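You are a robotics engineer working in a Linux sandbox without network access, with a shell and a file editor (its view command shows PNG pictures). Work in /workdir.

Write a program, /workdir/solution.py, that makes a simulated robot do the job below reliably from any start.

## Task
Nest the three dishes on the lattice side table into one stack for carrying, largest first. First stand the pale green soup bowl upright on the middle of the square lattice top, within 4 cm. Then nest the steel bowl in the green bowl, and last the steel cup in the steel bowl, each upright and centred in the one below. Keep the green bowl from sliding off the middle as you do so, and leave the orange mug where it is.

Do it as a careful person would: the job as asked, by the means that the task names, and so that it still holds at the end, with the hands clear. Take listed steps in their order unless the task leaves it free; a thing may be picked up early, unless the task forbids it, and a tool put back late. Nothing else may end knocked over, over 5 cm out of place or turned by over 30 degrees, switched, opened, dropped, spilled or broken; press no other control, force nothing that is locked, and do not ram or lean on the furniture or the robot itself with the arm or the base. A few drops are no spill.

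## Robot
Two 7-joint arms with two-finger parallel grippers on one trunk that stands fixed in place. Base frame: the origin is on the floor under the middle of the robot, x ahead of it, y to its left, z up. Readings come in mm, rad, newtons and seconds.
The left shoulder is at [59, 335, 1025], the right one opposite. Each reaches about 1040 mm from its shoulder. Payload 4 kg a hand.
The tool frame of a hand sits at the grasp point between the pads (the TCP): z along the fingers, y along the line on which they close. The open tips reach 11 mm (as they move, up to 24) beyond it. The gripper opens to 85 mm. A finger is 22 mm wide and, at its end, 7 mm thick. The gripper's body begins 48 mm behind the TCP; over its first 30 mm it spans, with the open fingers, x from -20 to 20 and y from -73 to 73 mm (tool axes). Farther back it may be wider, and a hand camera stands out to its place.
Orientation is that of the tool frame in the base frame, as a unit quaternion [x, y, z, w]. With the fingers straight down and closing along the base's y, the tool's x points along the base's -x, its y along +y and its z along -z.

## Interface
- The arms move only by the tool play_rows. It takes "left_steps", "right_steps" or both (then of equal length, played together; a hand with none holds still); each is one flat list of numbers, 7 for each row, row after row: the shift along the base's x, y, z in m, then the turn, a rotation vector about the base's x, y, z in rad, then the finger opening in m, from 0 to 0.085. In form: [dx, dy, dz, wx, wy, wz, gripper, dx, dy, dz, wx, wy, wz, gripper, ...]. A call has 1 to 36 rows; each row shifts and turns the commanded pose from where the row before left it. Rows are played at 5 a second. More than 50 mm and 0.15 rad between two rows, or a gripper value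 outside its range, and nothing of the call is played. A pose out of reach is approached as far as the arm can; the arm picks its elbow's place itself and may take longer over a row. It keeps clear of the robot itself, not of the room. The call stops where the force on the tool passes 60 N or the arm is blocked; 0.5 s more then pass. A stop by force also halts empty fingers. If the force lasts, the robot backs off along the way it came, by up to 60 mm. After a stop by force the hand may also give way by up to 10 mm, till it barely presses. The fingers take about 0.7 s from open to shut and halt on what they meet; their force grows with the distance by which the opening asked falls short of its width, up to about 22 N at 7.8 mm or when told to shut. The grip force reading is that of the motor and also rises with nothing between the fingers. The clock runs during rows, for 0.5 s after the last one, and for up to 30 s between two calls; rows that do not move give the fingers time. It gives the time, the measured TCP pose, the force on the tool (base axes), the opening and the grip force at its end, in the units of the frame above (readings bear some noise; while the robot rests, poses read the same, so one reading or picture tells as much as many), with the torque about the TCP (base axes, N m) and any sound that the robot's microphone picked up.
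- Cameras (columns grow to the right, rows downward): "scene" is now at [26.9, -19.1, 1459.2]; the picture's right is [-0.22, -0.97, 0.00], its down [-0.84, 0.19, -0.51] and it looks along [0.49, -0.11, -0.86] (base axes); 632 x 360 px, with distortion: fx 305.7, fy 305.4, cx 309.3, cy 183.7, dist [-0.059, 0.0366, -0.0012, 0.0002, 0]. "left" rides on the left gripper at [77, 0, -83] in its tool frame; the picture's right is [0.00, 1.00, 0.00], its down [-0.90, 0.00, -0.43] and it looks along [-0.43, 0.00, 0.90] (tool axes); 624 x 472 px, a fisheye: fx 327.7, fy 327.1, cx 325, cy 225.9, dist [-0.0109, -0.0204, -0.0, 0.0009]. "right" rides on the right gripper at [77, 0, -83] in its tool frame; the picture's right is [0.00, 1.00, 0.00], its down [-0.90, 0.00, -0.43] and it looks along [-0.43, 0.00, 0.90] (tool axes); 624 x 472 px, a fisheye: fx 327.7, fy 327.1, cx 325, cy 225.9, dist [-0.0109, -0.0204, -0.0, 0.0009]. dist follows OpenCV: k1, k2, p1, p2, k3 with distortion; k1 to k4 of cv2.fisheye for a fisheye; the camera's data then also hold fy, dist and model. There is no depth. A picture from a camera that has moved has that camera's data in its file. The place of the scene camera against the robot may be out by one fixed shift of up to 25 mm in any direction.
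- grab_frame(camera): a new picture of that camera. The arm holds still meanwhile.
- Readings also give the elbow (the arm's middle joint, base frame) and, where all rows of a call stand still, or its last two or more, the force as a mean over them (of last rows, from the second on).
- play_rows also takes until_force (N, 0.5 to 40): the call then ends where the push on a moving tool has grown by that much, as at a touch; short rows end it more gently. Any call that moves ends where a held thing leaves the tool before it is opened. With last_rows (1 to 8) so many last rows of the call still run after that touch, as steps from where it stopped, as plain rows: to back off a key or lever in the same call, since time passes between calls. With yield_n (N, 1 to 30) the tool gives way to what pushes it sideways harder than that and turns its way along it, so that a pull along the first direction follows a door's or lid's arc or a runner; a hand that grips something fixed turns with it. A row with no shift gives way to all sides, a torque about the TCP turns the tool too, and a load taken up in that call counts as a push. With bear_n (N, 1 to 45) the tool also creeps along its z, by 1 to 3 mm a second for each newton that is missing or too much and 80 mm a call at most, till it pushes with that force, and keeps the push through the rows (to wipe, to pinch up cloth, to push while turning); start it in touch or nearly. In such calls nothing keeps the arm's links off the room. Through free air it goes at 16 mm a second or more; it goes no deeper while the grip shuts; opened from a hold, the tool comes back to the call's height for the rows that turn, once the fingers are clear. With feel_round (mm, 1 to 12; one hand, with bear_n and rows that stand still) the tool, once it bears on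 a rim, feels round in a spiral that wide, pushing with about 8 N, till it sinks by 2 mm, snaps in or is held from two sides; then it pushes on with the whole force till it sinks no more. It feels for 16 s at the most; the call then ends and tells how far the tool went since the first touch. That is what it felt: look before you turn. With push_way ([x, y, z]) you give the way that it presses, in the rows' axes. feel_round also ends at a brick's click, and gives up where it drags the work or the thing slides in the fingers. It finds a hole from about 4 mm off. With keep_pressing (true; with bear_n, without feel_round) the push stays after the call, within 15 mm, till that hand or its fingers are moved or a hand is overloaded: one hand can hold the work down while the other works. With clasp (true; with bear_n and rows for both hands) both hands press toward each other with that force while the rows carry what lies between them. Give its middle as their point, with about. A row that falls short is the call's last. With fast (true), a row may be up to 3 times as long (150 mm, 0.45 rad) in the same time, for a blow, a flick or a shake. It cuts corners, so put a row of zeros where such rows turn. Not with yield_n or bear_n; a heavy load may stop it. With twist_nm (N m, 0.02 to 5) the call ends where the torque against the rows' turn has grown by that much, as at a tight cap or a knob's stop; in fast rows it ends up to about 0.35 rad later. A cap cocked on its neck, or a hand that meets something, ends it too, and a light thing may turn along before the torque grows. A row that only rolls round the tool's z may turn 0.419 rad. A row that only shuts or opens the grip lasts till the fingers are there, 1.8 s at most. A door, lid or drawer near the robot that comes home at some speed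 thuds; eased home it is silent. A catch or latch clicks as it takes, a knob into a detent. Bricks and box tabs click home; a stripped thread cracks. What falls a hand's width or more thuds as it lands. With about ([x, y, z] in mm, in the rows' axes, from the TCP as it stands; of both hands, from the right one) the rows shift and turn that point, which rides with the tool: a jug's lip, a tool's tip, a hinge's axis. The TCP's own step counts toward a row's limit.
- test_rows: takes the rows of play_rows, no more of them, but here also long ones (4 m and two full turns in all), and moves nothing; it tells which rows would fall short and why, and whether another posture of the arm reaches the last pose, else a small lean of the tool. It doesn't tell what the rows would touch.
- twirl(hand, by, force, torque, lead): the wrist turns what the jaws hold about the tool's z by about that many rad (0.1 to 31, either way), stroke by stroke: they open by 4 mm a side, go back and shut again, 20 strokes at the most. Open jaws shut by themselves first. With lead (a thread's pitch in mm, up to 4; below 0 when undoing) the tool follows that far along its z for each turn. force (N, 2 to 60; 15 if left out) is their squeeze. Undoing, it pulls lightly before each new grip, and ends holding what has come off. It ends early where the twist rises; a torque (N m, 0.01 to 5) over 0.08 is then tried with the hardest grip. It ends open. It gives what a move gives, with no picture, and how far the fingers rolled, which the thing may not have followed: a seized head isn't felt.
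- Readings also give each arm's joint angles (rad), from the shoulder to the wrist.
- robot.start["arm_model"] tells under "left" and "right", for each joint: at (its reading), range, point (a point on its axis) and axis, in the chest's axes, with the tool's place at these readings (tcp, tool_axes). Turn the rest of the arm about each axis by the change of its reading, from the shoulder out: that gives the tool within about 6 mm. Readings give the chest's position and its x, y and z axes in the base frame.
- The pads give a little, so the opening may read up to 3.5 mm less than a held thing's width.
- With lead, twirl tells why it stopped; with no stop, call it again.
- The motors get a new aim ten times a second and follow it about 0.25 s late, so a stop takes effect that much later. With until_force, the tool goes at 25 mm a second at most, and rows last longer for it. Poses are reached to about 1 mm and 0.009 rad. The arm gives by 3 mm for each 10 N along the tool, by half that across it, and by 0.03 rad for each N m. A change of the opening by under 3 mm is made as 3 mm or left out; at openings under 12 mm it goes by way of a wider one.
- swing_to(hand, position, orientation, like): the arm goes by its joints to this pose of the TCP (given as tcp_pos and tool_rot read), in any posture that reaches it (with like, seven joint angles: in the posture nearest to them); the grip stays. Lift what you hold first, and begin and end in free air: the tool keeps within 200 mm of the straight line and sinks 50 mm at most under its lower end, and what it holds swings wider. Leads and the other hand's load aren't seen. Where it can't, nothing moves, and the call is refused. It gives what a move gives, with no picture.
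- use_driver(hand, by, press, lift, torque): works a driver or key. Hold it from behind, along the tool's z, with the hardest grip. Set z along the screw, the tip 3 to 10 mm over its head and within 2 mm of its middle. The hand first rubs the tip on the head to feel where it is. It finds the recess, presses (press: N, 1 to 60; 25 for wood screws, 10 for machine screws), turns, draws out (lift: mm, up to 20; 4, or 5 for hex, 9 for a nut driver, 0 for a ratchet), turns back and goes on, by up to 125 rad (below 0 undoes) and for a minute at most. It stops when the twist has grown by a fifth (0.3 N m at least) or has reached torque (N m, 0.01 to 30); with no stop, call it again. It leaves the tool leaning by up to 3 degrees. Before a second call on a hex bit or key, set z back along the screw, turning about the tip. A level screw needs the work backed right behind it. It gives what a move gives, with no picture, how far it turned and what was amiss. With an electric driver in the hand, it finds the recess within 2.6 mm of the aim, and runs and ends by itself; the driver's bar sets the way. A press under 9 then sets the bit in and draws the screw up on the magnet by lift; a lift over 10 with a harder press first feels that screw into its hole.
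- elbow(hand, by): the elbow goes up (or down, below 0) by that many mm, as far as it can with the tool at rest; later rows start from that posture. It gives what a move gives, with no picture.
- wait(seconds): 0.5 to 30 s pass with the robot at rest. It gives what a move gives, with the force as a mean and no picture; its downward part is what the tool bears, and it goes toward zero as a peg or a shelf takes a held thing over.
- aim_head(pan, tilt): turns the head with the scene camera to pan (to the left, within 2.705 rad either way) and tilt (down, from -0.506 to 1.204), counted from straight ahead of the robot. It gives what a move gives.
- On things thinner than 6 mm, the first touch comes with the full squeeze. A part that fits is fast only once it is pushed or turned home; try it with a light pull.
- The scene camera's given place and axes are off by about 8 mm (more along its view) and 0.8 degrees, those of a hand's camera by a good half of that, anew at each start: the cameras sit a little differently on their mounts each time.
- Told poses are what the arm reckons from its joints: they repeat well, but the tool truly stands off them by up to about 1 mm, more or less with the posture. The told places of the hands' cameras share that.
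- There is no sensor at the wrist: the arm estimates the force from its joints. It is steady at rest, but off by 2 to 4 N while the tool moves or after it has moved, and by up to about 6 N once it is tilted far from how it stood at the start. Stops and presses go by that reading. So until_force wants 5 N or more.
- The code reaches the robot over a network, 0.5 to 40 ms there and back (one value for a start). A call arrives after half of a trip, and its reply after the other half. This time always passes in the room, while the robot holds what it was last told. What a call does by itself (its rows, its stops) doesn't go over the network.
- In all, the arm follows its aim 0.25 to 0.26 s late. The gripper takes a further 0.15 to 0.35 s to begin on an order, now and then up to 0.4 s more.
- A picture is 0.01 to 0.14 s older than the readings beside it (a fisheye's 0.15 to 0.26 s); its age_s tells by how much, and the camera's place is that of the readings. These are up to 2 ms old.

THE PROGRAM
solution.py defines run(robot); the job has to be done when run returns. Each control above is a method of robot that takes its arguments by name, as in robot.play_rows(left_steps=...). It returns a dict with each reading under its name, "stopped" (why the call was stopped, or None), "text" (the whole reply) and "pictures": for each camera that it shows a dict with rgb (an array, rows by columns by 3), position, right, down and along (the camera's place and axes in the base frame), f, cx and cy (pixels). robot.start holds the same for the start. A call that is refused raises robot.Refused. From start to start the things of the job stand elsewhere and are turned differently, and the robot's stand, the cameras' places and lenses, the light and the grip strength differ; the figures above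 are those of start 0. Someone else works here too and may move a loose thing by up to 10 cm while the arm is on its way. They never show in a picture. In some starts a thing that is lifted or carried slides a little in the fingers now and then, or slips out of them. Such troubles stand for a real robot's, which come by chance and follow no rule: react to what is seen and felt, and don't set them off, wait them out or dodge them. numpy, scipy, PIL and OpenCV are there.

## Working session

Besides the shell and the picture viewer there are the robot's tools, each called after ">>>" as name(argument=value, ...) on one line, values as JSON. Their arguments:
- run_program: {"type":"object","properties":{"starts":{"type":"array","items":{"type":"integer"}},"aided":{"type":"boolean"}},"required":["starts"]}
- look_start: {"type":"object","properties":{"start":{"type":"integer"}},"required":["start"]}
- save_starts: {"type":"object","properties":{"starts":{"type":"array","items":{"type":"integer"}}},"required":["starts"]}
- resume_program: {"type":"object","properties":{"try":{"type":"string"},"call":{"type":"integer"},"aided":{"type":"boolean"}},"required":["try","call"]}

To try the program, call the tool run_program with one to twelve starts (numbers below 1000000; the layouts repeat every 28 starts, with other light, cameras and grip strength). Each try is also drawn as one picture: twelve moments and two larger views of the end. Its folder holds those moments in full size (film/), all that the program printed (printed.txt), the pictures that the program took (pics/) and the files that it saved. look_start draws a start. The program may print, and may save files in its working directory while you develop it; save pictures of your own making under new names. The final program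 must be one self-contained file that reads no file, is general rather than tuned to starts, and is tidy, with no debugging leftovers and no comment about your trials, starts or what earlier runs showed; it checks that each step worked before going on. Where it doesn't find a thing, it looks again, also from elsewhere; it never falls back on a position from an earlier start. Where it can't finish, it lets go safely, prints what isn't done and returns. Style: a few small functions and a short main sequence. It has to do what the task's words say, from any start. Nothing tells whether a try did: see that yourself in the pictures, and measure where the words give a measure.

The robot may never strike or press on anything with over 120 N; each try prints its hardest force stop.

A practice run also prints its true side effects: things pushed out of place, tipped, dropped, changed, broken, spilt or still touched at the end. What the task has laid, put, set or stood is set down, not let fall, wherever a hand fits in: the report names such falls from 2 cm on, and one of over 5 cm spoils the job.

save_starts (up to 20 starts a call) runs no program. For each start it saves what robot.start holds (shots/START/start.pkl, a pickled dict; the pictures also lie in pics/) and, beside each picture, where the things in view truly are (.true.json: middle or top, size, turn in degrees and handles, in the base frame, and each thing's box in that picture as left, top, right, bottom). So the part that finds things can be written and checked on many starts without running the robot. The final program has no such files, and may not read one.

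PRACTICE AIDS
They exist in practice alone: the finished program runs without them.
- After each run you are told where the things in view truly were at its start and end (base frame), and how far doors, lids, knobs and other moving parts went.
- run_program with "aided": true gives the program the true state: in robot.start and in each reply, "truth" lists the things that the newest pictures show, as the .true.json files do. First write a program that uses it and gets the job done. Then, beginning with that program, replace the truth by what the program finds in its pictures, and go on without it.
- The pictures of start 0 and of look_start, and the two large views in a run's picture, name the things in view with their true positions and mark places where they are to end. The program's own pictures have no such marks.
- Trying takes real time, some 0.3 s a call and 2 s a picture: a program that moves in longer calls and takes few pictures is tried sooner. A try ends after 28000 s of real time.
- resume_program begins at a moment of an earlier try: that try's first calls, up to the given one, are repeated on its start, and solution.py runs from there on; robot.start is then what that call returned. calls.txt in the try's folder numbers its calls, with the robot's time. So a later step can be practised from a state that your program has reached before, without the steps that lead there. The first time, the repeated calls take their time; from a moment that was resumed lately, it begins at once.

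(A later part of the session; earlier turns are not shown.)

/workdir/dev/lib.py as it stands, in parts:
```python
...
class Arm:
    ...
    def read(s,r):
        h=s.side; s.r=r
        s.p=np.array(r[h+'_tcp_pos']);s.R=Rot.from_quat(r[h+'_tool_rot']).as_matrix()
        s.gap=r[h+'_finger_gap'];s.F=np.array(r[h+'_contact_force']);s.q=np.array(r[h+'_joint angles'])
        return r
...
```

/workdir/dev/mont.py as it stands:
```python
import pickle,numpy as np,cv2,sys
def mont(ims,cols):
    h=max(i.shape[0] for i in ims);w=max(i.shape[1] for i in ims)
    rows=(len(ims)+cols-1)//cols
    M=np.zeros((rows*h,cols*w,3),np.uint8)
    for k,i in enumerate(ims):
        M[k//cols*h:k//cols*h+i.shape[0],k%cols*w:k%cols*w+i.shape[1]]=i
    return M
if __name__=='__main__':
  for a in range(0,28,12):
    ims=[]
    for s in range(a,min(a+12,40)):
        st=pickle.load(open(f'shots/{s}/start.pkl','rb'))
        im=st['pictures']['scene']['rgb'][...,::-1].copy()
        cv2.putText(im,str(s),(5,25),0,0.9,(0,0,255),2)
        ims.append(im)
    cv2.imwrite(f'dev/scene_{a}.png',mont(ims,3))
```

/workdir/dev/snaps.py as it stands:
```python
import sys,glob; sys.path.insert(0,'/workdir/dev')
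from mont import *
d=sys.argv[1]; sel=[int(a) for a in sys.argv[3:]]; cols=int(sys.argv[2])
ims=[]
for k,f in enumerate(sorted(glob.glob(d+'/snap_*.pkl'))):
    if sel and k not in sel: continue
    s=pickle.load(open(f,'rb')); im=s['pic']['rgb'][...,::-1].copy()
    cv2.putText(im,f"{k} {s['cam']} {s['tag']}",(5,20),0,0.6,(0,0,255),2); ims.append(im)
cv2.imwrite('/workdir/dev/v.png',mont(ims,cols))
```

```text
truly, at the end (base frame, mm): soup bowl middle [758.0, 10.0, 526.0], turned 18.0 degrees; steel rice bowl middle [757.0, 9.0, 531.0], turned 133.0 degrees; steel cup middle [758.0, 8.0, 548.0], turned 152.0 degrees; lattice tray middle [739.0, 11.0, 491.0], turned -133.0 degrees
2.0, 526.0], 0, [495.0, 556.0], 20.0)
steel rice bowl left -1 15 [[0.0, -0.4, 43.1, 591.9], [0.1, -0.8, 99.0, 692.1]]
   truth steel rice bowl ([647.0, 69.0, 523.0], 0, [495.0, 550.0], 152.0)
down left [622.7  24.3 555.5] gap 35.8 gf 0.1 F [-0.4  1.3  0.7] q [ 0.485  1.328 -0.094  1.304  0.579  0.297 -0.6  ] t 77.9
   truth steel rice bowl ([647.0, 69.0, 523.0], 0, [495.0, 550.0], 152.0)
shut left [622.9  24.4 555.8] gap 3.2 gf 29.3 F [-0.1  1.1  0.7] q [ 0.487  1.328 -0.093  1.302  0.579  0.3   -0.6  ] t 79.2
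lift left [623.9  24.  575. ] gap 3.2 gf 29.2 F [-0.8  1.1 -1.6] q [ 0.475  1.29  -0.108  1.321  0.574  0.321 -0.586] t 80.5
   truth steel rice bowl ([645.0, 67.0, 541.0], 1, [513.0, 570.0], 155.0)
over left [723.7 -22.6 639.5] gap 3.2 gf 29.3 F [-0.5  1.9 -0.5] q [ 0.318  1.401 -0.473  0.81   0.595  0.757  0.047] t 83.8
   truth steel rice bowl ([759.0, 10.0, 606.0], 2, [577.0, 635.0], 135.0)
set left [724.  -21.4 564.9] gap 3.2 gf 29.5 F [0.6 1.1 3.9] q [ 0.344  1.545 -0.445  0.705  0.597  0.705  0.068] t 87.6
   truth steel rice bowl ([759.0, 11.0, 532.0], 1, [503.0, 560.0], 135.0)
   truth steel rice bowl ([757.0, 9.0, 531.0], 1, [502.0, 560.0], 133.0)
steel cup left 1 20 [[0.0, -0.2, 63.4, 576.4], [0.0, -0.4, 89.1, 678.3]]
   truth steel cup ([707.0, 201.0, 535.0], 0, [495.0, 575.0], 164.0)
down left [704.1 202.4 570.9] gap 85.1 gf 0.1 F [-1.1  0.8  0.3] q [ 0.169  1.295 -0.044  1.363  0.26   0.138 -0.222] t 101.6
   truth steel cup ([707.0, 201.0, 535.0], 0, [495.0, 575.0], 164.0)
shut left [704.  202.2 571.1] gap 69.1 gf 33.5 F [-0.7  1.   2.4] q [ 0.169  1.295 -0.045  1.365  0.26   0.138 -0.222] t 103.2
lift left [703.8 201.5 590.3] gap 69.1 gf 34.0 F [-0.4  0.7 -2. ] q [ 0.15   1.255 -0.068  1.384  0.265  0.162 -0.204] t 104.3
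   truth steel cup ([707.0, 200.0, 554.0], 0, [514.0, 595.0], 163.0)
over left [754.4  10.7 653.8] gap 69.1 gf 33.8 F [-0.6  0.4 -0.5] q [ 0.37   1.319 -0.159  0.901  0.248  0.585 -0.133] t 108.5
   truth steel cup ([757.0, 9.0, 618.0], 0, [578.0, 658.0], 151.0)
set left [754.9   9.1 583.8] gap 69.1 gf 33.7 F [0.2 1.6 1. ] q [ 0.379  1.457 -0.148  0.812  0.246  0.534 -0.127] t 112.1
   truth steel cup ([758.0, 7.0, 548.0], 0, [508.0, 588.0], 151.0)
   truth steel cup ([758.0, 8.0, 548.0], 1, [507.0, 588.0], 152.0)
   truth soup bowl ([758.0, 10.0, 526.0], 0, [495.0, 556.0], 18.0)
   truth steel rice bowl ([757.0, 9.0, 531.0], 1, [503.0, 560.0], 133.0)
   truth steel cup ([758.0, 8.0, 548.0], 1, [507.0, 588.0], 152.0)

start 9: the program ran to its end; ended at 120 s after 107 calls; force stops 0; side effects: none; picture: runs/007_start9/film.png
truly, at the start (base frame, mm): soup bowl middle [768.0, -52.0, 526.0], turned 54.0 degrees; lattice tray top [739.0, 11.0, 495.0], turned -135.0 degrees; steel rice bowl middle [576.0, 21.0, 523.0], turned -131.0 degrees; steel cup middle [700.0, 235.0, 535.0], turned -178.0 degrees; lattice tray middle [739.0, 11.0, 491.0], turned -133.0 degrees
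truly, at the end (base frame, mm): soup bowl middle [737.0, 7.0, 526.0], turned 61.0 degrees; steel rice bowl middle [737.0, 7.0, 531.0], turned -161.0 degrees; steel cup middle [737.0, 6.0, 548.0], turned 164.0 degrees; lattice tray middle [739.0, 11.0, 491.0], turned -133.0 degrees; mug middle [935.0, -23.0, 541.0], turned -45.0 degrees
, [495.0, 556.0], 62.0)
steel rice bowl left -1 10 [[0.0, -0.5, 76.4, 577.6], [0.1, -1.0, 99.0, 692.4]]
   truth steel rice bowl ([576.0, 21.0, 523.0], 0, [495.0, 550.0], -131.0)
down left [547.6 -20.5 555. ] gap 36.4 gf 0.0 F [-1.1  1.8 -0.2] q [ 0.588  1.302 -0.124  1.372  0.572  0.344 -0.592] t 75.0
   truth steel rice bowl ([576.0, 21.0, 523.0], 0, [495.0, 550.0], -131.0)
shut left [547.5 -20.5 555. ] gap 4.8 gf 23.0 F [-1.2  1.5 -0.2] q [ 0.586  1.302 -0.126  1.372  0.572  0.344 -0.59 ] t 76.3
lift left [549.3 -20.7 575.8] gap 4.8 gf 23.1 F [ 0.4 -0.4 -2.8] q [ 0.569  1.264 -0.15   1.384  0.564  0.379 -0.569] t 77.5
   truth steel rice bowl ([579.0, 18.0, 543.0], 0, [515.0, 571.0], -135.0)
over left [697.3 -16.2 639.5] gap 4.8 gf 23.2 F [-0.1  0.8 -0.1] q [ 0.312  1.398 -0.51   0.819  0.6    0.848  0.227] t 81.2
   truth steel rice bowl ([740.0, 6.0, 607.0], 1, [579.0, 635.0], -159.0)
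set left [697.4 -13.1 563.7] gap 4.8 gf 23.2 F [ 1.  -0.9 -2.6] q [ 0.333  1.543 -0.487  0.709  0.599  0.806  0.26 ] t 85.0
   truth steel rice bowl ([741.0, 10.0, 532.0], 1, [503.0, 560.0], -159.0)
   truth steel rice bowl ([737.0, 7.0, 531.0], 1, [502.0, 560.0], -161.0)
steel cup left 1 15 [[0.0, -0.2, 90.4, 587.2], [0.0, -0.5, 82.7, 685.7]]
   truth steel cup ([700.0, 235.0, 535.0], 0, [495.0, 575.0], -178.0)
down left [697.9 235.7 571. ] gap 84.8 gf 0.1 F [ 0.6 -0.2  0.6] q [ 0.108  1.297 -0.068  1.311  0.216  0.281 -0.164] t 102.1
   truth steel cup ([700.0, 235.0, 535.0], 0, [495.0, 575.0], -178.0)
shut left [697.9 235.9 571.2] gap 70.8 gf 25.7 F [ 0.8 -0.1  0.7] q [ 0.108  1.295 -0.068  1.311  0.216  0.279 -0.164] t 103.8
lift left [697.2 235.4 590.6] gap 70.8 gf 25.6 F [ 0.4  1.4 -1.6] q [ 0.099  1.255 -0.08   1.339  0.215  0.293 -0.157] t 104.9
   truth steel cup ([700.0, 235.0, 555.0], 1, [514.0, 595.0], -179.0)
over left [735.1   8.1 654.4] gap 70.8 gf 26.4 F [-0.3  0.5 -2.4] q [ 0.389  1.325 -0.154  0.848  0.215  0.714 -0.099] t 109.5
   truth steel cup ([737.0, 7.0, 618.0], 0, [578.0, 659.0], 164.0)
set left [735.9   7.9 584. ] gap 70.8 gf 25.6 F [-0.1 -2.5  0.9] q [ 0.394  1.459 -0.145  0.773  0.213  0.651 -0.094] t 113.0
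   truth steel cup ([738.0, 7.0, 548.0], 0, [508.0, 589.0], 164.0)
   truth steel cup ([737.0, 6.0, 548.0], 0, [507.0, 588.0], 164.0)
   truth soup bowl ([737.0, 7.0, 526.0], 0, [495.0, 556.0], 61.0)
   truth steel rice bowl ([737.0, 7.0, 531.0], 0, [503.0, 559.0], -161.0)
   truth steel cup ([737.0, 6.0, 548.0], 0, [507.0, 588.0], 164.0)

start 10: the program ran to its end; ended at 115 s after 107 calls; force stops 0; side effects: none; picture: runs/007_start10/film.png
truly, at the start (base frame, mm): soup bowl middle [732.0, -123.0, 526.0], turned -99.0 degrees; lattice tray top [704.0, 46.0, 495.0], turned -135.0 degrees; steel rice bowl middle [608.0, 161.0, 523.0], turned 41.0 degrees; steel cup middle [752.0, 240.0, 535.0], turned 68.0 degrees; lattice tray middle [704.0, 46.0, 491.0], turned -133.0 degrees
truly, at the end (base frame, mm): soup bowl middle [704.0, 46.0, 526.0], turned -109.0 degrees; steel rice bowl middle [704.0, 47.0, 531.0], turned 73.0 degrees; steel cup middle [703.0, 47.0, 548.0], turned 46.0 degrees; lattice tray middle [704.0, 46.0, 491.0], turned -133.0 degrees
 46.0, 526.0], 0, [495.0, 556.0], -108.0)
steel rice bowl left 1 0 [[0.0, -0.3, 41.9, 601.6], [0.1, 0.1, 43.5, 693.2]]
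   truth steel rice bowl ([608.0, 161.0, 523.0], 0, [495.0, 550.0], 41.0)
down left [623.9 209.1 555.7] gap 36.4 gf 0.2 F [-0.1 -0.1  1. ] q [ 0.534  1.429  0.714  1.265  2.028 -0.873 -2.34 ] t 72.5
   truth steel rice bowl ([608.0, 161.0, 523.0], 0, [495.0, 550.0], 41.0)
shut left [624.1 208.8 556.1] gap 6.0 gf 35.0 F [-0.5 -0.8  1.6] q [ 0.531  1.428  0.712  1.265  2.025 -0.873 -2.335] t 73.8
lift left [622.8 208.7 574.4] gap 6.0 gf 35.7 F [ 0.   0.  -0.3] q [ 0.555  1.396  0.735  1.29   2.047 -0.887 -2.347] t 75.0
   truth steel rice bowl ([611.0, 163.0, 540.0], 2, [510.0, 570.0], 44.0)
over left [695.3  99.7 639.9] gap 6.0 gf 36.4 F [-0.5 -0.8 -2.1] q [ 0.686  1.548  1.241  0.871  1.749 -1.335 -3.053] t 78.6
   truth steel rice bowl ([702.0, 52.0, 606.0], 1, [577.0, 634.0], 66.0)
set left [695.3  94.5 625.3] gap 6.0 gf 35.2 F [-0.6 -0.5 -1.2] q [ 0.707  1.646  1.438  0.85   1.545 -1.421 -3.065] t 80.9
   truth steel rice bowl ([702.0, 47.0, 591.0], 1, [563.0, 620.0], 66.0)
   truth steel rice bowl ([704.0, 48.0, 531.0], 3, [500.0, 563.0], 72.0)
steel cup left 1 5 [[0.0, -0.1, 57.2, 687.5], [0.0, -0.4, 67.6, 691.2]]
   truth steel cup ([752.0, 240.0, 535.0], 0, [495.0, 575.0], 68.0)
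down left [751.1 239.2 569.8] gap 85.2 gf 0.0 F [-0.5 -0.7  0.6] q [ 0.452  1.665  1.223  0.763  1.723 -1.189 -2.691] t 95.1
   truth steel cup ([752.0, 240.0, 535.0], 0, [495.0, 575.0], 68.0)
shut left [751.5 239.6 571. ] gap 69.2 gf 36.5 F [ 0.3 -1.4  1.4] q [ 0.457  1.662  1.22   0.782  1.716 -1.178 -2.679] t 97.0
lift left [750.7 239.6 590.3] gap 69.2 gf 37.2 F [-0.2 -1.  -1.3] q [ 0.463  1.632  1.229  0.794  1.737 -1.21  -2.681] t 98.3
   truth steel cup ([751.0, 240.0, 554.0], 0, [514.0, 595.0], 68.0)
over left [703.5  48.  654.5] gap 69.2 gf 36.8 F [-0.9 -0.4 -0.7] q [ 0.759  1.529  1.239  0.834  1.791 -1.272 -2.677] t 102.5
   truth steel cup ([704.0, 49.0, 619.0], 0, [579.0, 659.0], 52.0)
set left [703.9  46.4 584.1] gap 69.2 gf 36.6 F [-1.6 -0.8  3. ] q [ 0.719  1.639  1.203  0.738  1.761 -1.199 -2.71 ] t 106.2
   truth steel cup ([704.0, 47.0, 548.0], 1, [508.0, 589.0], 52.0)
   truth steel cup ([703.0, 47.0, 548.0], 2, [506.0, 589.0], 46.0)
   truth soup bowl ([704.0, 46.0, 526.0], 0, [495.0, 556.0], -109.0)
   truth steel rice bowl ([704.0, 47.0, 531.0], 2, [501.0, 561.0], 73.0)
   truth steel cup ([703.0, 47.0, 548.0], 2, [506.0, 589.0], 46.0)

start 11: the program ran to its end; ended at 121 s after 115 calls; force stops 0; side effects: none; picture: runs/007_start11/film.png
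truly, at the start (base frame, mm): soup bowl middle [682.0, -189.0, 526.0], turned -121.0 degrees; lattice tray top [704.0, -25.0, 495.0], turned -135.0 degrees; steel rice bowl middle [479.0, -66.0, 523.0], turned 36.0 degrees; steel cup middle [544.0, 50.0, 535.0], turned -34.0 degrees; lattice tray middle [704.0, -25.0, 491.0], turned -133.0 degrees
truly, at the end (base frame, mm): soup bowl middle [704.0, -23.0, 526.0], turned -135.0 degrees; lattice tray top [704.0, -25.0, 495.0], turned -135.0 degrees; steel rice bowl middle [704.0, -23.0, 531.0], turned 66.0 degrees; steel cup middle [705.0, -22.0, 548.0], turned -28.0 degrees; lattice tray middle [704.0, -25.0, 491.0], turned -133.0 degrees
 F [-1.  0.  1.] q [ 0.426  1.312 -0.438  1.557  1.052  0.555 -0.953] t 71.3
   truth steel rice bowl ([479.0, -66.0, 523.0], 0, [495.0, 550.0], 36.0)
shut right [452.5 -23.8 554.9] gap 3.0 gf 18.8 F [-0.8  0.   1.2] q [ 0.428  1.312 -0.438  1.555  1.051  0.559 -0.953] t 72.7
lift right [452.3 -23.7 575.5] gap 3.0 gf 18.9 F [ 1.8  0.7 -0.5] q [ 0.412  1.269 -0.456  1.587  1.033  0.569 -0.939] t 73.8
   truth steel rice bowl ([476.0, -65.0, 542.0], 1, [513.0, 571.0], 33.0)
over right [656.9  -2.6 639.4] gap 3.0 gf 19.0 F [-0.3  1.4 -0.5] q [ 0.288  1.449 -0.757  0.803  0.908  1.105  0.257] t 78.1
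   truth steel rice bowl ([699.0, -25.0, 606.0], 2, [577.0, 635.0], 66.0)
set right [663.8  -1.3 563.4] gap 3.3 gf 20.1 F [-3.1  1.6  3.3] q [ 0.33   1.6   -0.745  0.658  0.941  1.063  0.291] t 81.8
   truth steel rice bowl ([707.0, -24.0, 532.0], 1, [504.0, 560.0], 65.0)
   truth steel rice bowl ([705.0, -23.0, 531.0], 2, [502.0, 561.0], 66.0)
steel cup left 1 10 [[0.0, -0.5, 82.2, 528.8], [0.1, -0.5, 75.5, 696.8]]
   truth steel cup ([553.0, 14.0, 535.0], 0, [495.0, 575.0], -35.0)
MOVED [544.  50. 575.] [553.  14. 575.]
   truth steel cup ([562.0, -25.0, 535.0], 0, [495.0, 575.0], -34.0)
MOVED [553.  14. 575.] [562. -25. 575.]
   truth steel cup ([562.0, -25.0, 535.0], 0, [495.0, 575.0], -34.0)
down left [560.3 -25.  570.7] gap 85.1 gf 0.1 F [-0.4  1.   0.5] q [ 0.33   1.375 -0.565  1.33   1.147  0.588 -0.888] t 101.0
   truth steel cup ([562.0, -25.0, 535.0], 0, [495.0, 575.0], -34.0)
shut left [560.3 -24.7 570.9] gap 69.2 gf 23.4 F [-0.5  1.2  0.2] q [ 0.33   1.374 -0.564  1.33   1.145  0.588 -0.894] t 102.6
lift left [560.9 -23.9 590.3] gap 69.2 gf 24.2 F [ 0.3 -0.1 -1.3] q [ 0.319  1.34  -0.586  1.344  1.119  0.62  -0.862] t 103.7
   truth steel cup ([562.0, -25.0, 555.0], 0, [514.0, 595.0], -34.0)
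over left [703.9 -22.7 654.9] gap 69.2 gf 23.4 F [-1.6 -0.7 -0.2] q [ 0.279  1.452 -0.785  0.756  0.939  0.995 -0.368] t 107.9
   truth steel cup ([705.0, -24.0, 619.0], 0, [579.0, 660.0], -32.0)
set left [704.1 -21.2 584. ] gap 69.2 gf 23.3 F [-1.6  1.   2.4] q [ 0.304  1.576 -0.756  0.661  0.932  0.935 -0.318] t 111.6
   truth steel cup ([705.0, -22.0, 548.0], 0, [508.0, 589.0], -32.0)
   truth steel cup ([705.0, -22.0, 548.0], 2, [506.0, 589.0], -28.0)
   truth soup bowl ([704.0, -23.0, 526.0], 0, [495.0, 556.0], -135.0)
   truth steel rice bowl ([704.0, -23.0, 531.0], 2, [502.0, 560.0], 66.0)
   truth steel cup ([705.0, -22.0, 548.0], 2, [506.0, 589.0], -28.0)

start 13: the program ran to its end; ended at 118 s after 107 calls; force stops 0; side effects: none; picture: runs/007_start13/film.png
truly, at the start (base frame, mm): soup bowl middle [832.0, -137.0, 526.0], turned -96.0 degrees; lattice tray top [774.0, -25.0, 495.0], turned -135.0 degrees; steel rice bowl middle [642.0, 75.0, 523.0], turned -133.0 degrees; steel cup middle [825.0, 173.0, 535.0], turned -132.0 degrees; lattice tray middle [774.0, -25.0, 491.0], turned -133.0 degrees
truly, at the end (base frame, mm): soup bowl middle [776.0, -19.0, 526.0], turned -77.0 degrees; steel rice bowl middle [777.0, -19.0, 531.0], turned -114.0 degrees; steel cup middle [777.0, -22.0, 548.0], turned -141.0 degrees; lattice tray middle [774.0, -25.0, 491.0], turned -133.0 degrees
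-77.0)
steel rice bowl left 1 20 [[0.0, -0.4, 72.9, 562.7], [0.2, -0.1, 45.3, 698.8]]
   truth steel rice bowl ([642.0, 75.0, 523.0], 0, [495.0, 550.0], -133.0)
down left [659.5 122.8 554. ] gap 35.9 gf 0.0 F [ 2.9 -2.  -1.2] q [ 0.443  1.321  0.265  1.433  1.674 -0.304 -1.747] t 69.1
   truth steel rice bowl ([642.0, 75.0, 523.0], 0, [495.0, 550.0], -133.0)
shut left [660.  121.5 554.6] gap 2.9 gf 25.9 F [ 3.2 -1.8  1.6] q [ 0.44   1.321  0.265  1.429  1.677 -0.311 -1.742] t 70.4
lift left [659.4 122.7 574.8] gap 2.9 gf 26.5 F [ 2.2 -1.7 -1.2] q [ 0.464  1.281  0.298  1.459  1.716 -0.332 -1.803] t 71.6
   truth steel rice bowl ([644.0, 78.0, 542.0], 1, [513.0, 571.0], -132.0)
over left [778.4  25.2 639.9] gap 2.9 gf 26.2 F [ 0.8 -0.4 -2.1] q [ 0.688  1.468  0.845  0.813  2.089 -0.798 -3.023] t 76.0
   truth steel rice bowl ([777.0, -23.0, 607.0], 1, [578.0, 636.0], -115.0)
set left [778.5  25.1 566.2] gap 2.9 gf 25.6 F [1.9 0.6 3.9] q [ 0.686  1.648  1.007  0.684  1.895 -0.819 -3.056] t 79.6
   truth steel rice bowl ([777.0, -23.0, 531.0], 1, [503.0, 560.0], -115.0)
   truth steel rice bowl ([777.0, -19.0, 531.0], 2, [501.0, 561.0], -114.0)
steel cup left 1 25 [[0.0, -0.2, 56.6, 671.3], [0.0, -0.5, 94.6, 685.1]]
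   truth steel cup ([825.0, 173.0, 535.0], 0, [495.0, 575.0], -132.0)
down left [821.1 173.8 571.6] gap 84.7 gf 0.0 F [ 2.7 -0.9  0.7] q [ 0.496  1.576  0.855  0.878  1.777 -0.665 -2.494] t 98.6
   truth steel cup ([825.0, 173.0, 535.0], 0, [495.0, 575.0], -132.0)
shut left [821.6 173.4 572.3] gap 71.2 gf 30.5 F [ 3.1 -1.9  1.3] q [ 0.496  1.573  0.848  0.887  1.766 -0.656 -2.471] t 100.3
lift left [820.5 174.4 589.9] gap 71.2 gf 31.0 F [ 4.2 -1.8 -3.7] q [ 0.501  1.539  0.855  0.913  1.778 -0.679 -2.48 ] t 101.4
   truth steel cup ([823.0, 174.0, 552.0], 1, [512.0, 593.0], -132.0)
over left [773.3 -16.1 655.5] gap 70.5 gf 27.4 F [ 1.6 -0.7 -3.1] q [ 0.75   1.45   0.892  0.894  1.873 -0.763 -2.555] t 105.7
   truth steel cup ([776.0, -16.0, 618.0], 2, [577.0, 660.0], -141.0)
set left [775.3 -21.1 585. ] gap 70.5 gf 27.7 F [ 1.8 -0.2  4.3] q [ 0.719  1.583  0.876  0.78   1.841 -0.7   -2.587] t 109.6
   truth steel cup ([778.0, -22.0, 548.0], 2, [506.0, 589.0], -141.0)
   truth steel cup ([777.0, -22.0, 548.0], 2, [506.0, 589.0], -141.0)
   truth soup bowl ([776.0, -19.0, 526.0], 0, [495.0, 556.0], -77.0)
   truth steel rice bowl ([777.0, -19.0, 531.0], 2, [502.0, 561.0], -114.0)
   truth steel cup ([777.0, -22.0, 548.0], 2, [506.0, 589.0], -141.0)
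```

```bash
cd /workdir; for s in 7 5; do echo == $s; sed -n '1,/^steel rice/p' runs/007_start$s/printed.txt | cut -c1-150 | grep -v '^left_\|^right_' | head -24; done; echo; grep -h -A1 '^lift' runs/007_start*/printed.txt | grep -B1 soup | grep -v '^--' | cut -c1-75 | paste - - | head -14; grep -H 'MOVED\|STOP' runs/007_start*/printed.txt | cut -c1-140
```

```text
== 7
survey left [665.2  93.  766.3] gap 85.1 gf 0.1 F [-0.5  0.5 -0.2] q [-0.332  1.173 -0.833  1.52   0.389  0.342  1.239] t 19.8
survey left [668.3  51.  807.3] gap 85.1 gf 0.1 F [-1.2  1.3 -0.6] q [ 0.358  0.817 -0.068  1.679 -0.251  0.054  0.353] t 21.9
survey left [651.1  26.7 700. ] gap 85.1 gf 0.1 F [-0.8  1.4 -0.8] q [ 1.016  1.152  0.576  1.627 -1.086 -0.007 -0.239] t 24.0
survey right [667.5 -71.2 766. ] gap 85.1 gf 0.1 F [ 0.8 -0.6  0.1] q [-0.298  1.192 -0.86   1.491  0.492  0.36   1.131] t 31.2
survey right [667.3 -26.6 806.8] gap 85.1 gf 0.1 F [ 0.9 -0.3  2.1] q [ 0.44   0.829 -0.017  1.641 -0.148  0.08   0.194] t 34.2
survey right [651.1  -7.2 700.2] gap 85.1 gf 0.1 F [ 1.4 -0.8 -0.4] q [ 1.087  1.194  0.672  1.576 -0.908  0.08  -0.494] t 36.4
soup bowl right -1 0 [[0.1, -0.2, 99.0, 678.2], [0.2, -0.4, 72.6, 681.5]]
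   truth soup bowl ([742.0, -100.0, 526.0], 0, [495.0, 556.0], 36.0)
down right [ 729.6 -169.4  556.9] gap 36.5 gf 0.0 F [-0.3 -1.1  1.9] q [ 0.354  1.569  0.768  0.817  1.84  -1.079 -2.873] t 51.0
   truth soup bowl ([742.0, -100.0, 526.0], 0, [495.0, 556.0], 36.0)
shut right [ 729.8 -169.4  556.8] gap 4.5 gf 30.8 F [ 0.8 -0.7  1.7] q [ 0.354  1.569  0.768  0.815  1.84  -1.079 -2.875] t 52.3
lift right [ 728.  -169.4  576.7] gap 4.5 gf 31.6 F [ 0.8 -1.2 -0.8] q [ 0.372  1.525  0.771  0.873  1.843 -1.082 -2.855] t 53.4
   truth soup bowl ([737.0, -100.0, 544.0], 1, [512.0, 576.0], 40.0)
over right [ 729.8 -107.2  575.7] gap 4.5 gf 31.6 F [ 1.4  0.3 -1.3] q [ 0.531  1.585  0.983  0.89   1.604 -1.115 -3.051] t 56.3
   truth soup bowl ([750.0, -40.0, 544.0], 1, [512.0, 576.0], 31.0)
set right [738.7 -56.6 583.5] gap 4.5 gf 31.2 F [-0.2 -0.8 -0.7] q [ 0.588  1.581  0.979  0.873  1.564 -1.061 -3.067] t 64.3
   truth soup bowl ([759.0, 12.0, 555.0], 4, [518.0, 592.0], 32.0)
   truth soup bowl ([760.0, 12.0, 526.0], 0, [495.0, 556.0], 20.0)
steel rice bowl left -1 15 [[0.0, -0.4, 43.1, 591.9], [0.1, -0.8, 99.0, 692.1]]
== 5
survey left [481.1 281.1 847.8] gap 85.2 gf 0.0 F [ 0.2 -0.6 -1.3] q [ 0.82   1.555  2.056  1.908 -1.401  2.047 -3.061] t 16.0
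survey left [481.1 281.  848. ] gap 85.2 gf 0.0 F [ 0.1 -0.6 -1.1] q [ 0.82   1.555  2.056  1.908 -1.401  2.047 -3.061] t 16.8
survey left [480.3 282.  847.3] gap 85.2 gf 0.0 F [ 0.3  0.1 -1.4] q [ 0.819  1.553  2.054  1.923 -1.407  2.046 -3.058] t 17.6
survey right [ 6.665e+02 -7.000e-01  7.665e+02] gap 85.2 gf 0.1 F [ 0.8 -2.8  0. ] q [-0.075  1.129 -0.661  1.436  0.047  0.295  1.382] t 21.6
survey right [667.5  41.8 806.9] gap 85.2 gf 0.0 F [0.9 0.2 0.6] q [ 0.672  0.881  0.19   1.513 -0.55   0.188  0.415] t 23.9
survey right [651.6  64.1 700.5] gap 85.2 gf 0.1 F [ 1.6 -1.3 -1.1] q [ 0.429  1.312 -0.747  1.332  1.819  1.025 -2.377] t 31.6
soup bowl right -1 0 [[0.0, 0.2, 99.0, 680.2], [0.3, -0.5, 75.2, 681.8]]
   truth soup bowl ([680.0, -95.0, 526.0], 0, [495.0, 556.0], 112.0)
down right [ 694.6 -164.7  555.5] gap 36.4 gf 0.0 F [ 0.3 -1.6 -1.4] q [ 0.274  1.52   0.487  0.81   2.178 -1.056 -2.599] t 43.6
   truth soup bowl ([680.0, -95.0, 526.0], 0, [495.0, 556.0], 112.0)
shut right [ 694.4 -164.5  556.6] gap 4.0 gf 29.1 F [ 1.1 -0.8 -1.2] q [ 0.276  1.518  0.487  0.812  2.178 -1.056 -2.599] t 45.0
lift right [ 693.7 -163.9  575.6] gap 4.0 gf 29.1 F [ 1.   0.5 -3.4] q [ 0.279  1.477  0.473  0.836  2.22  -1.068 -2.613] t 46.1
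   truth soup bowl ([676.0, -98.0, 543.0], 1, [512.0, 575.0], 114.0)
over right [700.  -41.2 576.1] gap 4.0 gf 28.8 F [ 1.9 -0.5 -4.6] q [ 0.66   1.595  1.035  0.923  1.548 -1.136 -3.063] t 49.4
   truth soup bowl ([716.0, 27.0, 545.0], 1, [514.0, 577.0], 87.0)
set right [701.9 -25.6 578.9] gap 4.0 gf 28.8 F [-0.8 -2.5 -3.5] q [ 0.677  1.583  1.007  0.939  1.543 -1.096 -3.054] t 59.3
   truth soup bowl ([719.0, 43.0, 549.0], 2, [515.0, 584.0], 87.0)
   truth soup bowl ([720.0, 41.0, 526.0], 0, [495.0, 556.0], 87.0)
steel rice bowl left 1 0 [[0.0, -0.4, 43.0, 604.5], [0.3, 0.5, 56.0, 691.3]]

lift right [ 764.8 -115.8  575.9] gap 3.8 gf 18.6 F [ 1.4 -0.6 -4. ] q [-0.	   truth soup bowl ([802.0, -56.0, 544.0], 0, [514.0, 575.0], -107.0)
lift right [ 700.7 -186.6  576.1] gap 4.0 gf 28.6 F [-0.6 -1.5 -5.2] q [ 0.	   truth soup bowl ([701.0, -117.0, 546.0], 0, [515.0, 576.0], 25.0)
lift right [ 728.5 -194.7  575.4] gap 5.2 gf 35.0 F [ 0.8 -0.5 -3.7] q [ 0.	   truth soup bowl ([734.0, -126.0, 545.0], 1, [513.0, 576.0], -102.0)
lift right [ 697.5 -258.7  575.2] gap 5.2 gf 22.1 F [ 0.2  0.8 -3.4] q [ 0.	   truth soup bowl ([679.0, -192.0, 544.0], 1, [511.0, 576.0], -119.0)
lift right [ 789.7 -194.7  576.1] gap 6.5 gf 31.1 F [ 1.3  1.2 -3.4] q [-0.	   truth soup bowl ([831.0, -138.0, 546.0], 0, [515.0, 576.0], -96.0)
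lift right [ 851.8 -216.1  576.7] gap 6.8 gf 26.7 F [-0.7  0.8 -1. ] q [ 0.	   truth soup bowl ([888.0, -155.0, 548.0], 1, [515.0, 581.0], 38.0)
lift right [ 703.  -117.5  575.6] gap 4.0 gf 22.0 F [-1.6  2.2 -2.6] q [ 0.	   truth soup bowl ([739.0, -177.0, 546.0], 1, [514.0, 578.0], -18.0)
lift right [ 478.  -274.3  842.2] gap 0.0 gf 30.7 F [0.6 0.6 1.6] q [ 0.84 	   truth soup bowl ([769.0, -154.0, 526.0], 0, [495.0, 556.0], 55.0)
lift right [ 476.8 -270.6  838.9] gap 0.0 gf 29.4 F [-1.1  0.3  1.1] q [ 0.	   truth soup bowl ([769.0, -154.0, 526.0], 0, [495.0, 556.0], 55.0)
lift right [ 477.1 -269.2  835.8] gap 0.0 gf 30.3 F [-2.1  1.1  3.1] q [ 0.	   truth soup bowl ([769.0, -154.0, 526.0], 0, [495.0, 556.0], 55.0)
lift right [ 693.7 -163.9  575.6] gap 4.0 gf 29.1 F [ 1.   0.5 -3.4] q [ 0.	   truth soup bowl ([676.0, -98.0, 543.0], 1, [512.0, 575.0], 114.0)
lift right [777.3 -81.2 577. ] gap 6.5 gf 27.7 F [ 1.1 -1.1 -4.3] q [ 0.723	   truth soup bowl ([837.0, -118.0, 547.0], 1, [514.0, 579.0], 150.0)
lift right [ 728.  -169.4  576.7] gap 4.5 gf 31.6 F [ 0.8 -1.2 -0.8] q [ 0.	   truth soup bowl ([737.0, -100.0, 544.0], 1, [512.0, 576.0], 40.0)
lift right [ 745.  -120.9  575.5] gap 4.8 gf 24.2 F [-1.1  0.2 -3.7] q [-0.	   truth soup bowl ([763.0, -54.0, 544.0], 1, [512.0, 577.0], 57.0)
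runs/007_start0/printed.txt:STOP stopped in row 5 (right hand): the force on the tool changed by as much as was asked; the commanded pose no
runs/007_start0/printed.txt:STOP stopped in row 5 (right hand): the force on the tool changed by as much as was asked; the commanded pose no
runs/007_start0/printed.txt:STOP stopped in row 5 (left hand): the held thing left the tool; the commanded pose is now the measured one
runs/007_start11/printed.txt:MOVED [544.  50. 575.] [553.  14. 575.]
runs/007_start11/printed.txt:MOVED [553.  14. 575.] [562. -25. 575.]
```

```bash
cd /workdir && cat > dev/vis.py <<'E'
import cv2
import numpy as np
from scipy.optimize import least_squares
from scipy.spatial.transform import Rotation as Rot

UP = np.array([0.0, 0.0, 1.0])
PITCH = np.array([40.0, 38.4])
HOLE = 20.0
GRID = np.array([(i, j) for i in range(-5, 6) for j in range(-5, 6)])


def turn(vector):
    return Rot.from_rotvec(vector).as_matrix()


def project(pic, points, fix=None):
    fix = pic.get("fix", np.zeros(9)) if fix is None else fix
    axes = np.array([pic["right"], pic["down"], pic["along"]])
    local = ((points - pic["position"]) @ axes.T - fix[:3]) @ turn(fix[3:6])
    k = pic["dist"]
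    off = np.hypot(local[..., 0], local[..., 1]) + 1e-9
    angle = np.arctan2(off, local[..., 2])
    if pic["model"] == "fisheye":
        a2 = angle ** 2
        scale = angle * (1 + a2 * (k[0] + a2 * (k[1] + a2 * (k[2] + a2 * k[3])))) / off
    else:
        r = np.tan(np.minimum(angle, 1.2))
        scale = r * (1 + r ** 2 * (k[0] + r ** 2 * (k[1] + r ** 2 * k[4]))) / off
    return local[..., :2] * scale[..., None] * np.array([pic["f"], pic["fy"]])*(1+fix[6]) + [pic["cx"], pic["cy"]]+fix[7:9]


def sample(pic, points):
    pixels = project(pic, points).astype(np.float32)
    return cv2.remap(pic["rgb"].astype(np.float32), pixels[..., 0], pixels[..., 1], cv2.INTER_LINEAR,
                     borderMode=cv2.BORDER_REPLICATE)


def square(half, step):
    ticks = np.arange(-half, half + step / 2, step)
    x, y = np.meshgrid(ticks, ticks, indexing="ij")
    return np.stack([x, y, 0 * x], -1)


def darkness(grey, step):
    level = np.log(grey + 15)
    return np.clip(cv2.GaussianBlur(level, (0, 0), 16 / step) - cv2.GaussianBlur(level, (0, 0), 5 / step), -0.3, 0.3)


def lattice_pattern(yaw, step):
    cells = (square(240, step) @ turn(yaw * UP))[..., :2] / PITCH
    nearest = np.clip(np.round(cells), -5, 5)
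    inside = np.clip((HOLE / 2 - np.abs((cells - nearest) * PITCH)) / step + 0.5, 0, 1).prod(-1)
    return darkness((200 - 100 * inside).astype(np.float32), step)


def match_lattice(pic, near, reach, heights, yaws, step=5):
    patterns = [(yaw, lattice_pattern(yaw, step)) for yaw in yaws]
    best = (-1, None)
    for z in heights:
        ground = square(240 + reach, step) + [near[0], near[1], z]
        dark = darkness(sample(pic, ground).mean(-1), step)
        for yaw, pattern in patterns:
            _, score, _, (col, row) = cv2.minMaxLoc(cv2.matchTemplate(dark, pattern, cv2.TM_CCORR_NORMED))
            if score > best[0]:
                best = (score, np.append(ground[row + len(pattern) // 2, col + len(pattern) // 2], yaw))
    return best
E
cat > dev/t1.py <<'E'
import sys,time,pickle,json; sys.path.insert(0,'/workdir/dev')
from vis import *
def truetop(s):
    for c in ['scene','left','right']:
        for t in json.load(open(f'/workdir/shots/{s}/pics/000_{c}.true.json'))['things']:
            if 'top' in t: return np.array(t['top'])
    return np.array([774,-25,495.])
if __name__=='__main__':
  for s in range(40):
    st=pickle.load(open(f'/workdir/shots/{s}/start.pkl','rb'))
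    t=time.time()
    sc,T=match_lattice(st['pictures']['scene'],[750,0],300,np.arange(400,601,25),np.radians(np.arange(0,180,2.5)))
    print(s,round(sc,2),(T[:3]-truetop(s)).round(),np.degrees(T[3]).round(1),round(time.time()-t,1),end=' | ' if s%2==0 else '\n')
E
python3 dev/t1.py
```

```text
0 0.63 [-9.  9.  5.] 47.5 0.3 | 1 0.57 [-29.  10.  30.] 45.0 0.3
2 0.6 [-15.   4.   5.] 47.5 0.3 | 3 0.63 [ 2. -6. 30.] 47.5 0.3
4 0.68 [ 26. -11.  30.] 47.5 0.3 | 5 0.54 [86. 79.  5.] 45.0 0.3
6 0.65 [ 66. -36. -20.] 47.5 0.3 | 7 0.54 [-14.   4.   5.] 45.0 0.3
8 0.52 [26. 25.  5.] 47.5 0.3 | 9 0.58 [ 16.   9. -20.] 47.5 0.3
10 0.6 [26. 14.  5.] 47.5 0.3 | 11 0.64 [ 36. -10.  30.] 47.5 0.3
12 0.61 [ 11.  24. -20.] 47.5 0.3 | 13 0.61 [1. 5. 5.] 47.5 0.3
14 0.66 [21. 10. 30.] 47.5 0.3 | 15 0.62 [-3. 24.  5.] 47.5 0.3
16 0.69 [ -4. -21. -20.] 47.5 0.3 | 17 0.59 [ 6. 10.  5.] 47.5 0.3
18 0.64 [36.  4.  5.] 47.5 0.3 | 19 0.63 [-29.  19.   5.] 47.5 0.3
20 0.6 [ 1. 24. 30.] 47.5 0.3 | 21 0.66 [ 16. -15.   5.] 47.5 0.3
22 0.65 [ 17. -11.   5.] 47.5 0.3 | 23 0.66 [16. 24.  5.] 47.5 0.3
24 0.66 [ 22. -16.   5.] 47.5 0.3 | 25 0.69 [41. 10. 30.] 47.5 0.3
26 0.6 [11. 30.  5.] 47.5 0.3 | 27 0.68 [11. -5.  5.] 47.5 0.3
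28 0.63 [  1. -21.   5.] 47.5 0.3 | 29 0.55 [-4. 10.  5.] 47.5 0.3
30 0.62 [-25.  14.   5.] 47.5 0.3 | 31 0.61 [17. 49.  5.] 47.5 0.3
32 0.68 [-19.  -1.   5.] 47.5 0.3 | 33 0.62 [ 1.  4. 30.] 47.5 0.3
34 0.65 [16.  9.  5.] 47.5 0.3 | 35 0.59 [-19. -11. -20.] 47.5 0.3
36 0.62 [  1.  25. -20.] 47.5 0.3 | 37 0.64 [ 1. 14. 30.] 47.5 0.3
38 0.64 [-9. -1.  5.] 47.5 0.3 | 39 0.62 [ 6. 20. 30.] 47.5 0.3
```

```bash
cd /workdir && cat > dev/t2.py <<'E'
import sys,time,pickle,json,glob; sys.path.insert(0,'/workdir/dev')
from vis import *
from t1 import truetop
def snaps(d):
    return [pickle.load(open(f,'rb')) for f in sorted(glob.glob(d+'/snap_*.pkl'))]
if __name__=='__main__':
  for s in [0,1,2,3,5,6,7,9,10,11,13]:
    S=[x for x in snaps(f'/workdir/runs/007_start{s}') if x['tag']=='survey']
    out=[]
    for x in S:
        sc,T=match_lattice(x['pic'],truetop(s)+[30,-30,0],130,np.arange(455,540,10),np.radians(np.arange(44,51,1)))
        out.append('%.2f %s'%(sc,','.join('%d'%v for v in T[:3]-truetop(s))))
    print(s,' | '.join(out))
E
python3 dev/t2.py; python3 dev/snaps.py runs/007_start9 4 0 1 2 3 4 5 6 7; python3 -c "
import cv2;i=cv2.imread('/workdir/dev/v.png');cv2.imwrite('/workdir/dev/v.png',cv2.resize(i,None,fx=.65,fy=.65,interpolation=cv2.INTER_AREA))"
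```

```text
0 0.54 30,30,0 | 0.52 55,60,10 | 0.56 5,0,0 | 0.59 5,10,0 | 0.58 55,65,0 | 0.61 0,0,0 | 0.61 25,30,0 | 0.56 0,0,0
1 0.48 10,-10,10 | 0.46 10,0,0 | 0.49 -20,-35,-10 | 0.49 65,-50,-10 | 0.47 5,10,-10 | 0.54 5,0,0 | 0.56 30,25,0 | 0.48 80,-85,0
2 0.60 0,-5,-10 | 0.63 0,5,-10 | 0.61 0,0,-10 | 0.63 0,0,-10 | 0.56 55,55,-10 | 0.61 25,30,-10 | 0.63 25,35,-10 | 0.56 0,60,-10
3 0.56 25,-35,-10 | 0.61 30,40,10 | 0.59 -30,-25,-10 | 0.63 -5,-5,-10 | 0.60 60,50,-10 | 0.63 -5,5,0 | 0.65 30,35,0 | 0.58 5,0,0
5 0.61 0,0,0 | 0.57 70,80,-10 | 0.59 0,0,0 | 0.59 0,0,0 | 0.59 30,30,0 | 0.54 90,100,-20 | 0.57 85,95,-20 | 0.53 145,40,-20
6 0.60 5,-20,0 | 0.66 20,30,0 | 0.56 -30,-35,-20 | 0.62 30,15,-10 | 0.61 95,80,-10 | 0.63 25,25,0 | 0.66 -5,0,10 | 0.62 25,-25,10
7 0.53 5,-5,0 | 0.52 0,5,0 | 0.51 0,0,-10 | 0.55 0,0,0 | 0.47 0,0,-10 | 0.55 0,5,-10 | 0.56 0,5,-10 | 0.44 -20,-25,-10
9 0.51 0,5,10 | 0.56 5,5,0 | 0.53 -30,-25,10 | 0.57 -5,5,10 | 0.50 50,5,10 | 0.55 5,5,-10 | 0.60 5,0,-10 | 0.51 5,0,-10
10 0.59 25,-25,10 | 0.56 15,5,0 | 0.57 -5,5,10 | 0.59 -5,0,0 | 0.54 -5,-5,10 | 0.57 35,35,0 | 0.59 5,0,0 | 0.52 55,-60,0
11 0.59 30,30,10 | 0.63 55,70,0 | 0.56 30,35,0 | 0.58 55,60,0 | 0.60 80,90,0 | 0.62 50,65,-10 | 0.65 55,65,-10 | 0.55 60,60,0
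13 0.59 30,-25,0 | 0.56 -25,30,10 | 0.58 5,0,0 | 0.55 60,-50,-10 | 0.51 0,5,0 | 0.56 5,5,0 | 0.59 5,0,0 | 0.48 5,-5,0
```

View /workdir/dev/v.png

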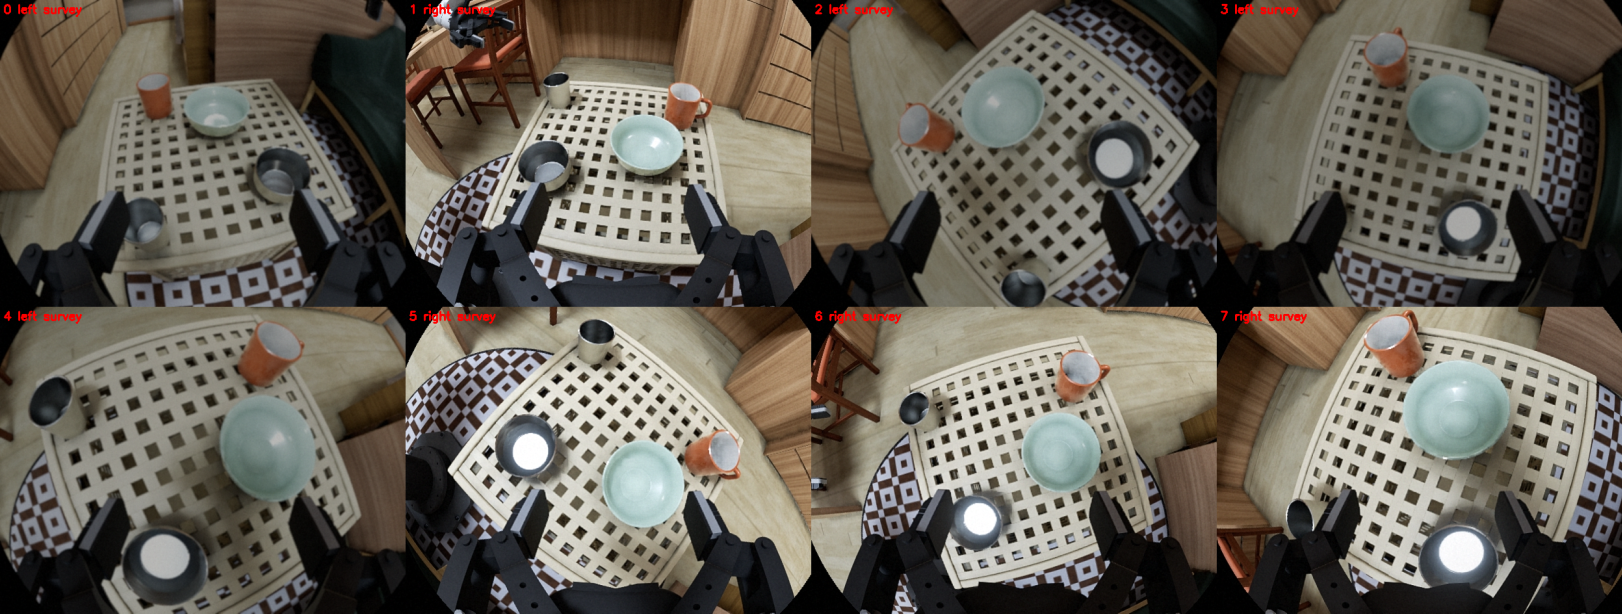

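```bash
cd /workdir && python3 - <<'E'
s=open('dev/vis.py').read()
a=s.index('def darkness')
s=s[:a]+'''
def hole_map(pic, ground, step):
    """How much darker each spot of a plane is than all the wood round it."""
    level = np.log(sample(pic, ground).mean(-1) + 15)
    ring = np.abs(np.linalg.norm(square(20, step), axis=-1) - 19.5) <= step / 2
    wood = cv2.erode(cv2.GaussianBlur(level, (0, 0), 2 / step), ring.astype(np.uint8))
    return np.maximum(wood - cv2.GaussianBlur(level, (0, 0), 4 / step), 0)


def lattice_points(table, cells=GRID):
    return table[:3] + np.pad(cells * PITCH, ((0, 0), (0, 1))) @ turn(table[3] * UP).T


def match_lattice(pic, near, reach, heights, yaws, step=4):
    best = (-1, None)
    size, rim = 2 * reach // step + 1, 300 // step
    for z in heights:
        ground = square(300 + reach, step) + [near[0], near[1], z]
        holes = cv2.GaussianBlur(np.minimum(hole_map(pic, ground, step) / 0.1, 1), (0, 0), 3 / step)
        for yaw in yaws:
            spots = np.round(lattice_points(np.array([0, 0, 0, yaw]))[:, :2] / step).astype(int) + rim
            score = sum(holes[i:i + size, j:j + size] for i, j in spots) / len(spots)
            i, j = np.unravel_index(score.argmax(), score.shape)
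            if score[i, j] > best[0]:
                best = (score[i, j], np.append(ground[i + rim, j + rim], yaw))
    return best
'''
open('dev/vis.py','w').write(s)
E
sed -i 's/\[30,-30,0\],130/[32,-32,0],132/' dev/t2.py; python3 dev/t1.py;  python3 dev/t2.py
```

```text
0 0.61 [-9. 11.  5.] 47.5 0.6 | 1 0.55 [-26.  13.  30.] 47.5 0.6
2 0.59 [-16.   5.   5.] 47.5 0.6 | 3 0.65 [ 2. -7. 30.] 47.5 0.6
4 0.68 [ 27. -13.  30.] 47.5 0.6 | 5 0.53 [ 3. 47.  5.] 45.0 0.6
6 0.62 [ 36. -10. -20.] 47.5 0.6 | 7 0.53 [-13.   5.   5.] 45.0 0.6
8 0.5 [ 4. 25. 30.] 47.5 0.6 | 9 0.56 [-1.  9.  5.] 47.5 0.6
10 0.64 [10. 10. 30.] 47.5 0.6 | 11 0.64 [34. -7. 30.] 47.5 0.6
12 0.55 [-6. 22.  5.] 47.5 0.6 | 13 0.61 [0. 5. 5.] 47.5 0.6
14 0.67 [18.  9. 30.] 47.5 0.6 | 15 0.65 [-2. 25.  5.] 47.5 0.6
16 0.69 [ -5. -19. -20.] 47.5 0.6 | 17 0.6 [ 4. 13.  5.] 47.5 0.6
18 0.62 [38.  6.  5.] 47.5 0.6 | 19 0.61 [-26.  22.   5.] 47.5 0.7
20 0.6 [ 4. 22. 30.] 47.5 0.6 | 21 0.63 [-10. -47.   5.] 47.5 0.6
22 0.67 [ 18. -11.   5.] 47.5 0.6 | 23 0.62 [14. 22.  5.] 47.5 0.6
24 0.67 [-6.  9.  5.] 47.5 0.6 | 25 0.67 [42.  9. 30.] 47.5 0.6
26 0.66 [10. 29.  5.] 47.5 0.6 | 27 0.66 [10. -7.  5.] 47.5 0.6
28 0.63 [ -1. -21.   5.] 47.5 0.6 | 29 0.6 [-2.  9.  5.] 47.5 0.6
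30 0.61 [-24.  13.   5.] 47.5 0.6 | 31 0.68 [-10.  17.   5.] 47.5 0.6
32 0.7 [-17.  -1.   5.] 47.5 0.6 | 33 0.65 [-1.  3. 30.] 47.5 0.6
34 0.65 [16. 10.  5.] 47.5 0.6 | 35 0.55 [-37. -11.   5.] 47.5 0.6
36 0.58 [  0.  25. -20.] 47.5 0.6 | 37 0.63 [-1. 13. 30.] 47.5 0.7
38 0.66 [-26.  -2.  30.] 47.5 0.6 | 39 0.63 [ 6. 21. 30.] 47.5 0.6
0 0.51 4,0,0 | 0.48 0,0,10 | 0.57 4,4,10 | 0.60 4,8,10 | 0.53 0,8,0 | 0.60 0,0,0 | 0.56 -4,0,10 | 0.49 0,0,10
1 0.45 12,-12,10 | 0.42 4,-8,10 | 0.51 4,-4,0 | 0.49 8,0,-10 | 0.46 4,8,-10 | 0.52 4,0,0 | 0.53 4,-4,0 | 0.45 -4,-8,0
2 0.57 0,-4,-10 | 0.59 -28,32,-10 | 0.60 0,0,-10 | 0.62 0,0,-10 | 0.53 28,28,-10 | 0.60 -4,0,0 | 0.59 -4,4,0 | 0.53 0,4,-10
3 0.57 -4,-8,-10 | 0.56 -24,36,10 | 0.64 -4,4,-10 | 0.65 -4,-4,-10 | 0.53 4,-8,-10 | 0.65 -32,32,0 | 0.62 0,4,10 | 0.54 4,0,0
5 0.53 0,0,0 | 0.49 8,12,0 | 0.54 28,32,0 | 0.54 28,32,0 | 0.54 4,4,0 | 0.53 4,8,-10 | 0.56 4,8,-20 | 0.47 32,-24,-10
6 0.60 0,-12,10 | 0.62 -8,0,0 | 0.58 -8,-4,-10 | 0.60 4,-12,-10 | 0.58 12,-8,-10 | 0.64 -4,-8,10 | 0.62 -4,0,10 | 0.60 -4,0,10
7 0.50 8,-4,0 | 0.43 0,4,0 | 0.55 0,4,0 | 0.56 0,0,0 | 0.46 -4,0,0 | 0.53 0,4,-10 | 0.55 0,4,0 | 0.43 4,4,0
9 0.50 -8,12,20 | 0.50 4,4,0 | 0.56 -4,4,20 | 0.58 -4,4,20 | 0.46 -8,4,20 | 0.52 0,4,0 | 0.54 4,0,0 | 0.44 4,0,-10
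10 0.55 -4,0,10 | 0.55 12,4,0 | 0.64 -4,4,10 | 0.57 -4,0,10 | 0.56 -4,-4,10 | 0.58 -20,32,0 | 0.59 4,0,0 | 0.47 0,-8,0
11 0.53 4,0,10 | 0.55 0,12,0 | 0.58 28,36,0 | 0.57 0,4,0 | 0.63 0,4,0 | 0.56 -4,4,-10 | 0.62 0,4,0 | 0.48 4,4,0
13 0.56 0,0,0 | 0.52 4,4,10 | 0.65 4,0,0 | 0.55 0,4,0 | 0.55 0,4,0 | 0.60 4,4,10 | 0.59 8,0,0 | 0.43 32,-32,0
```

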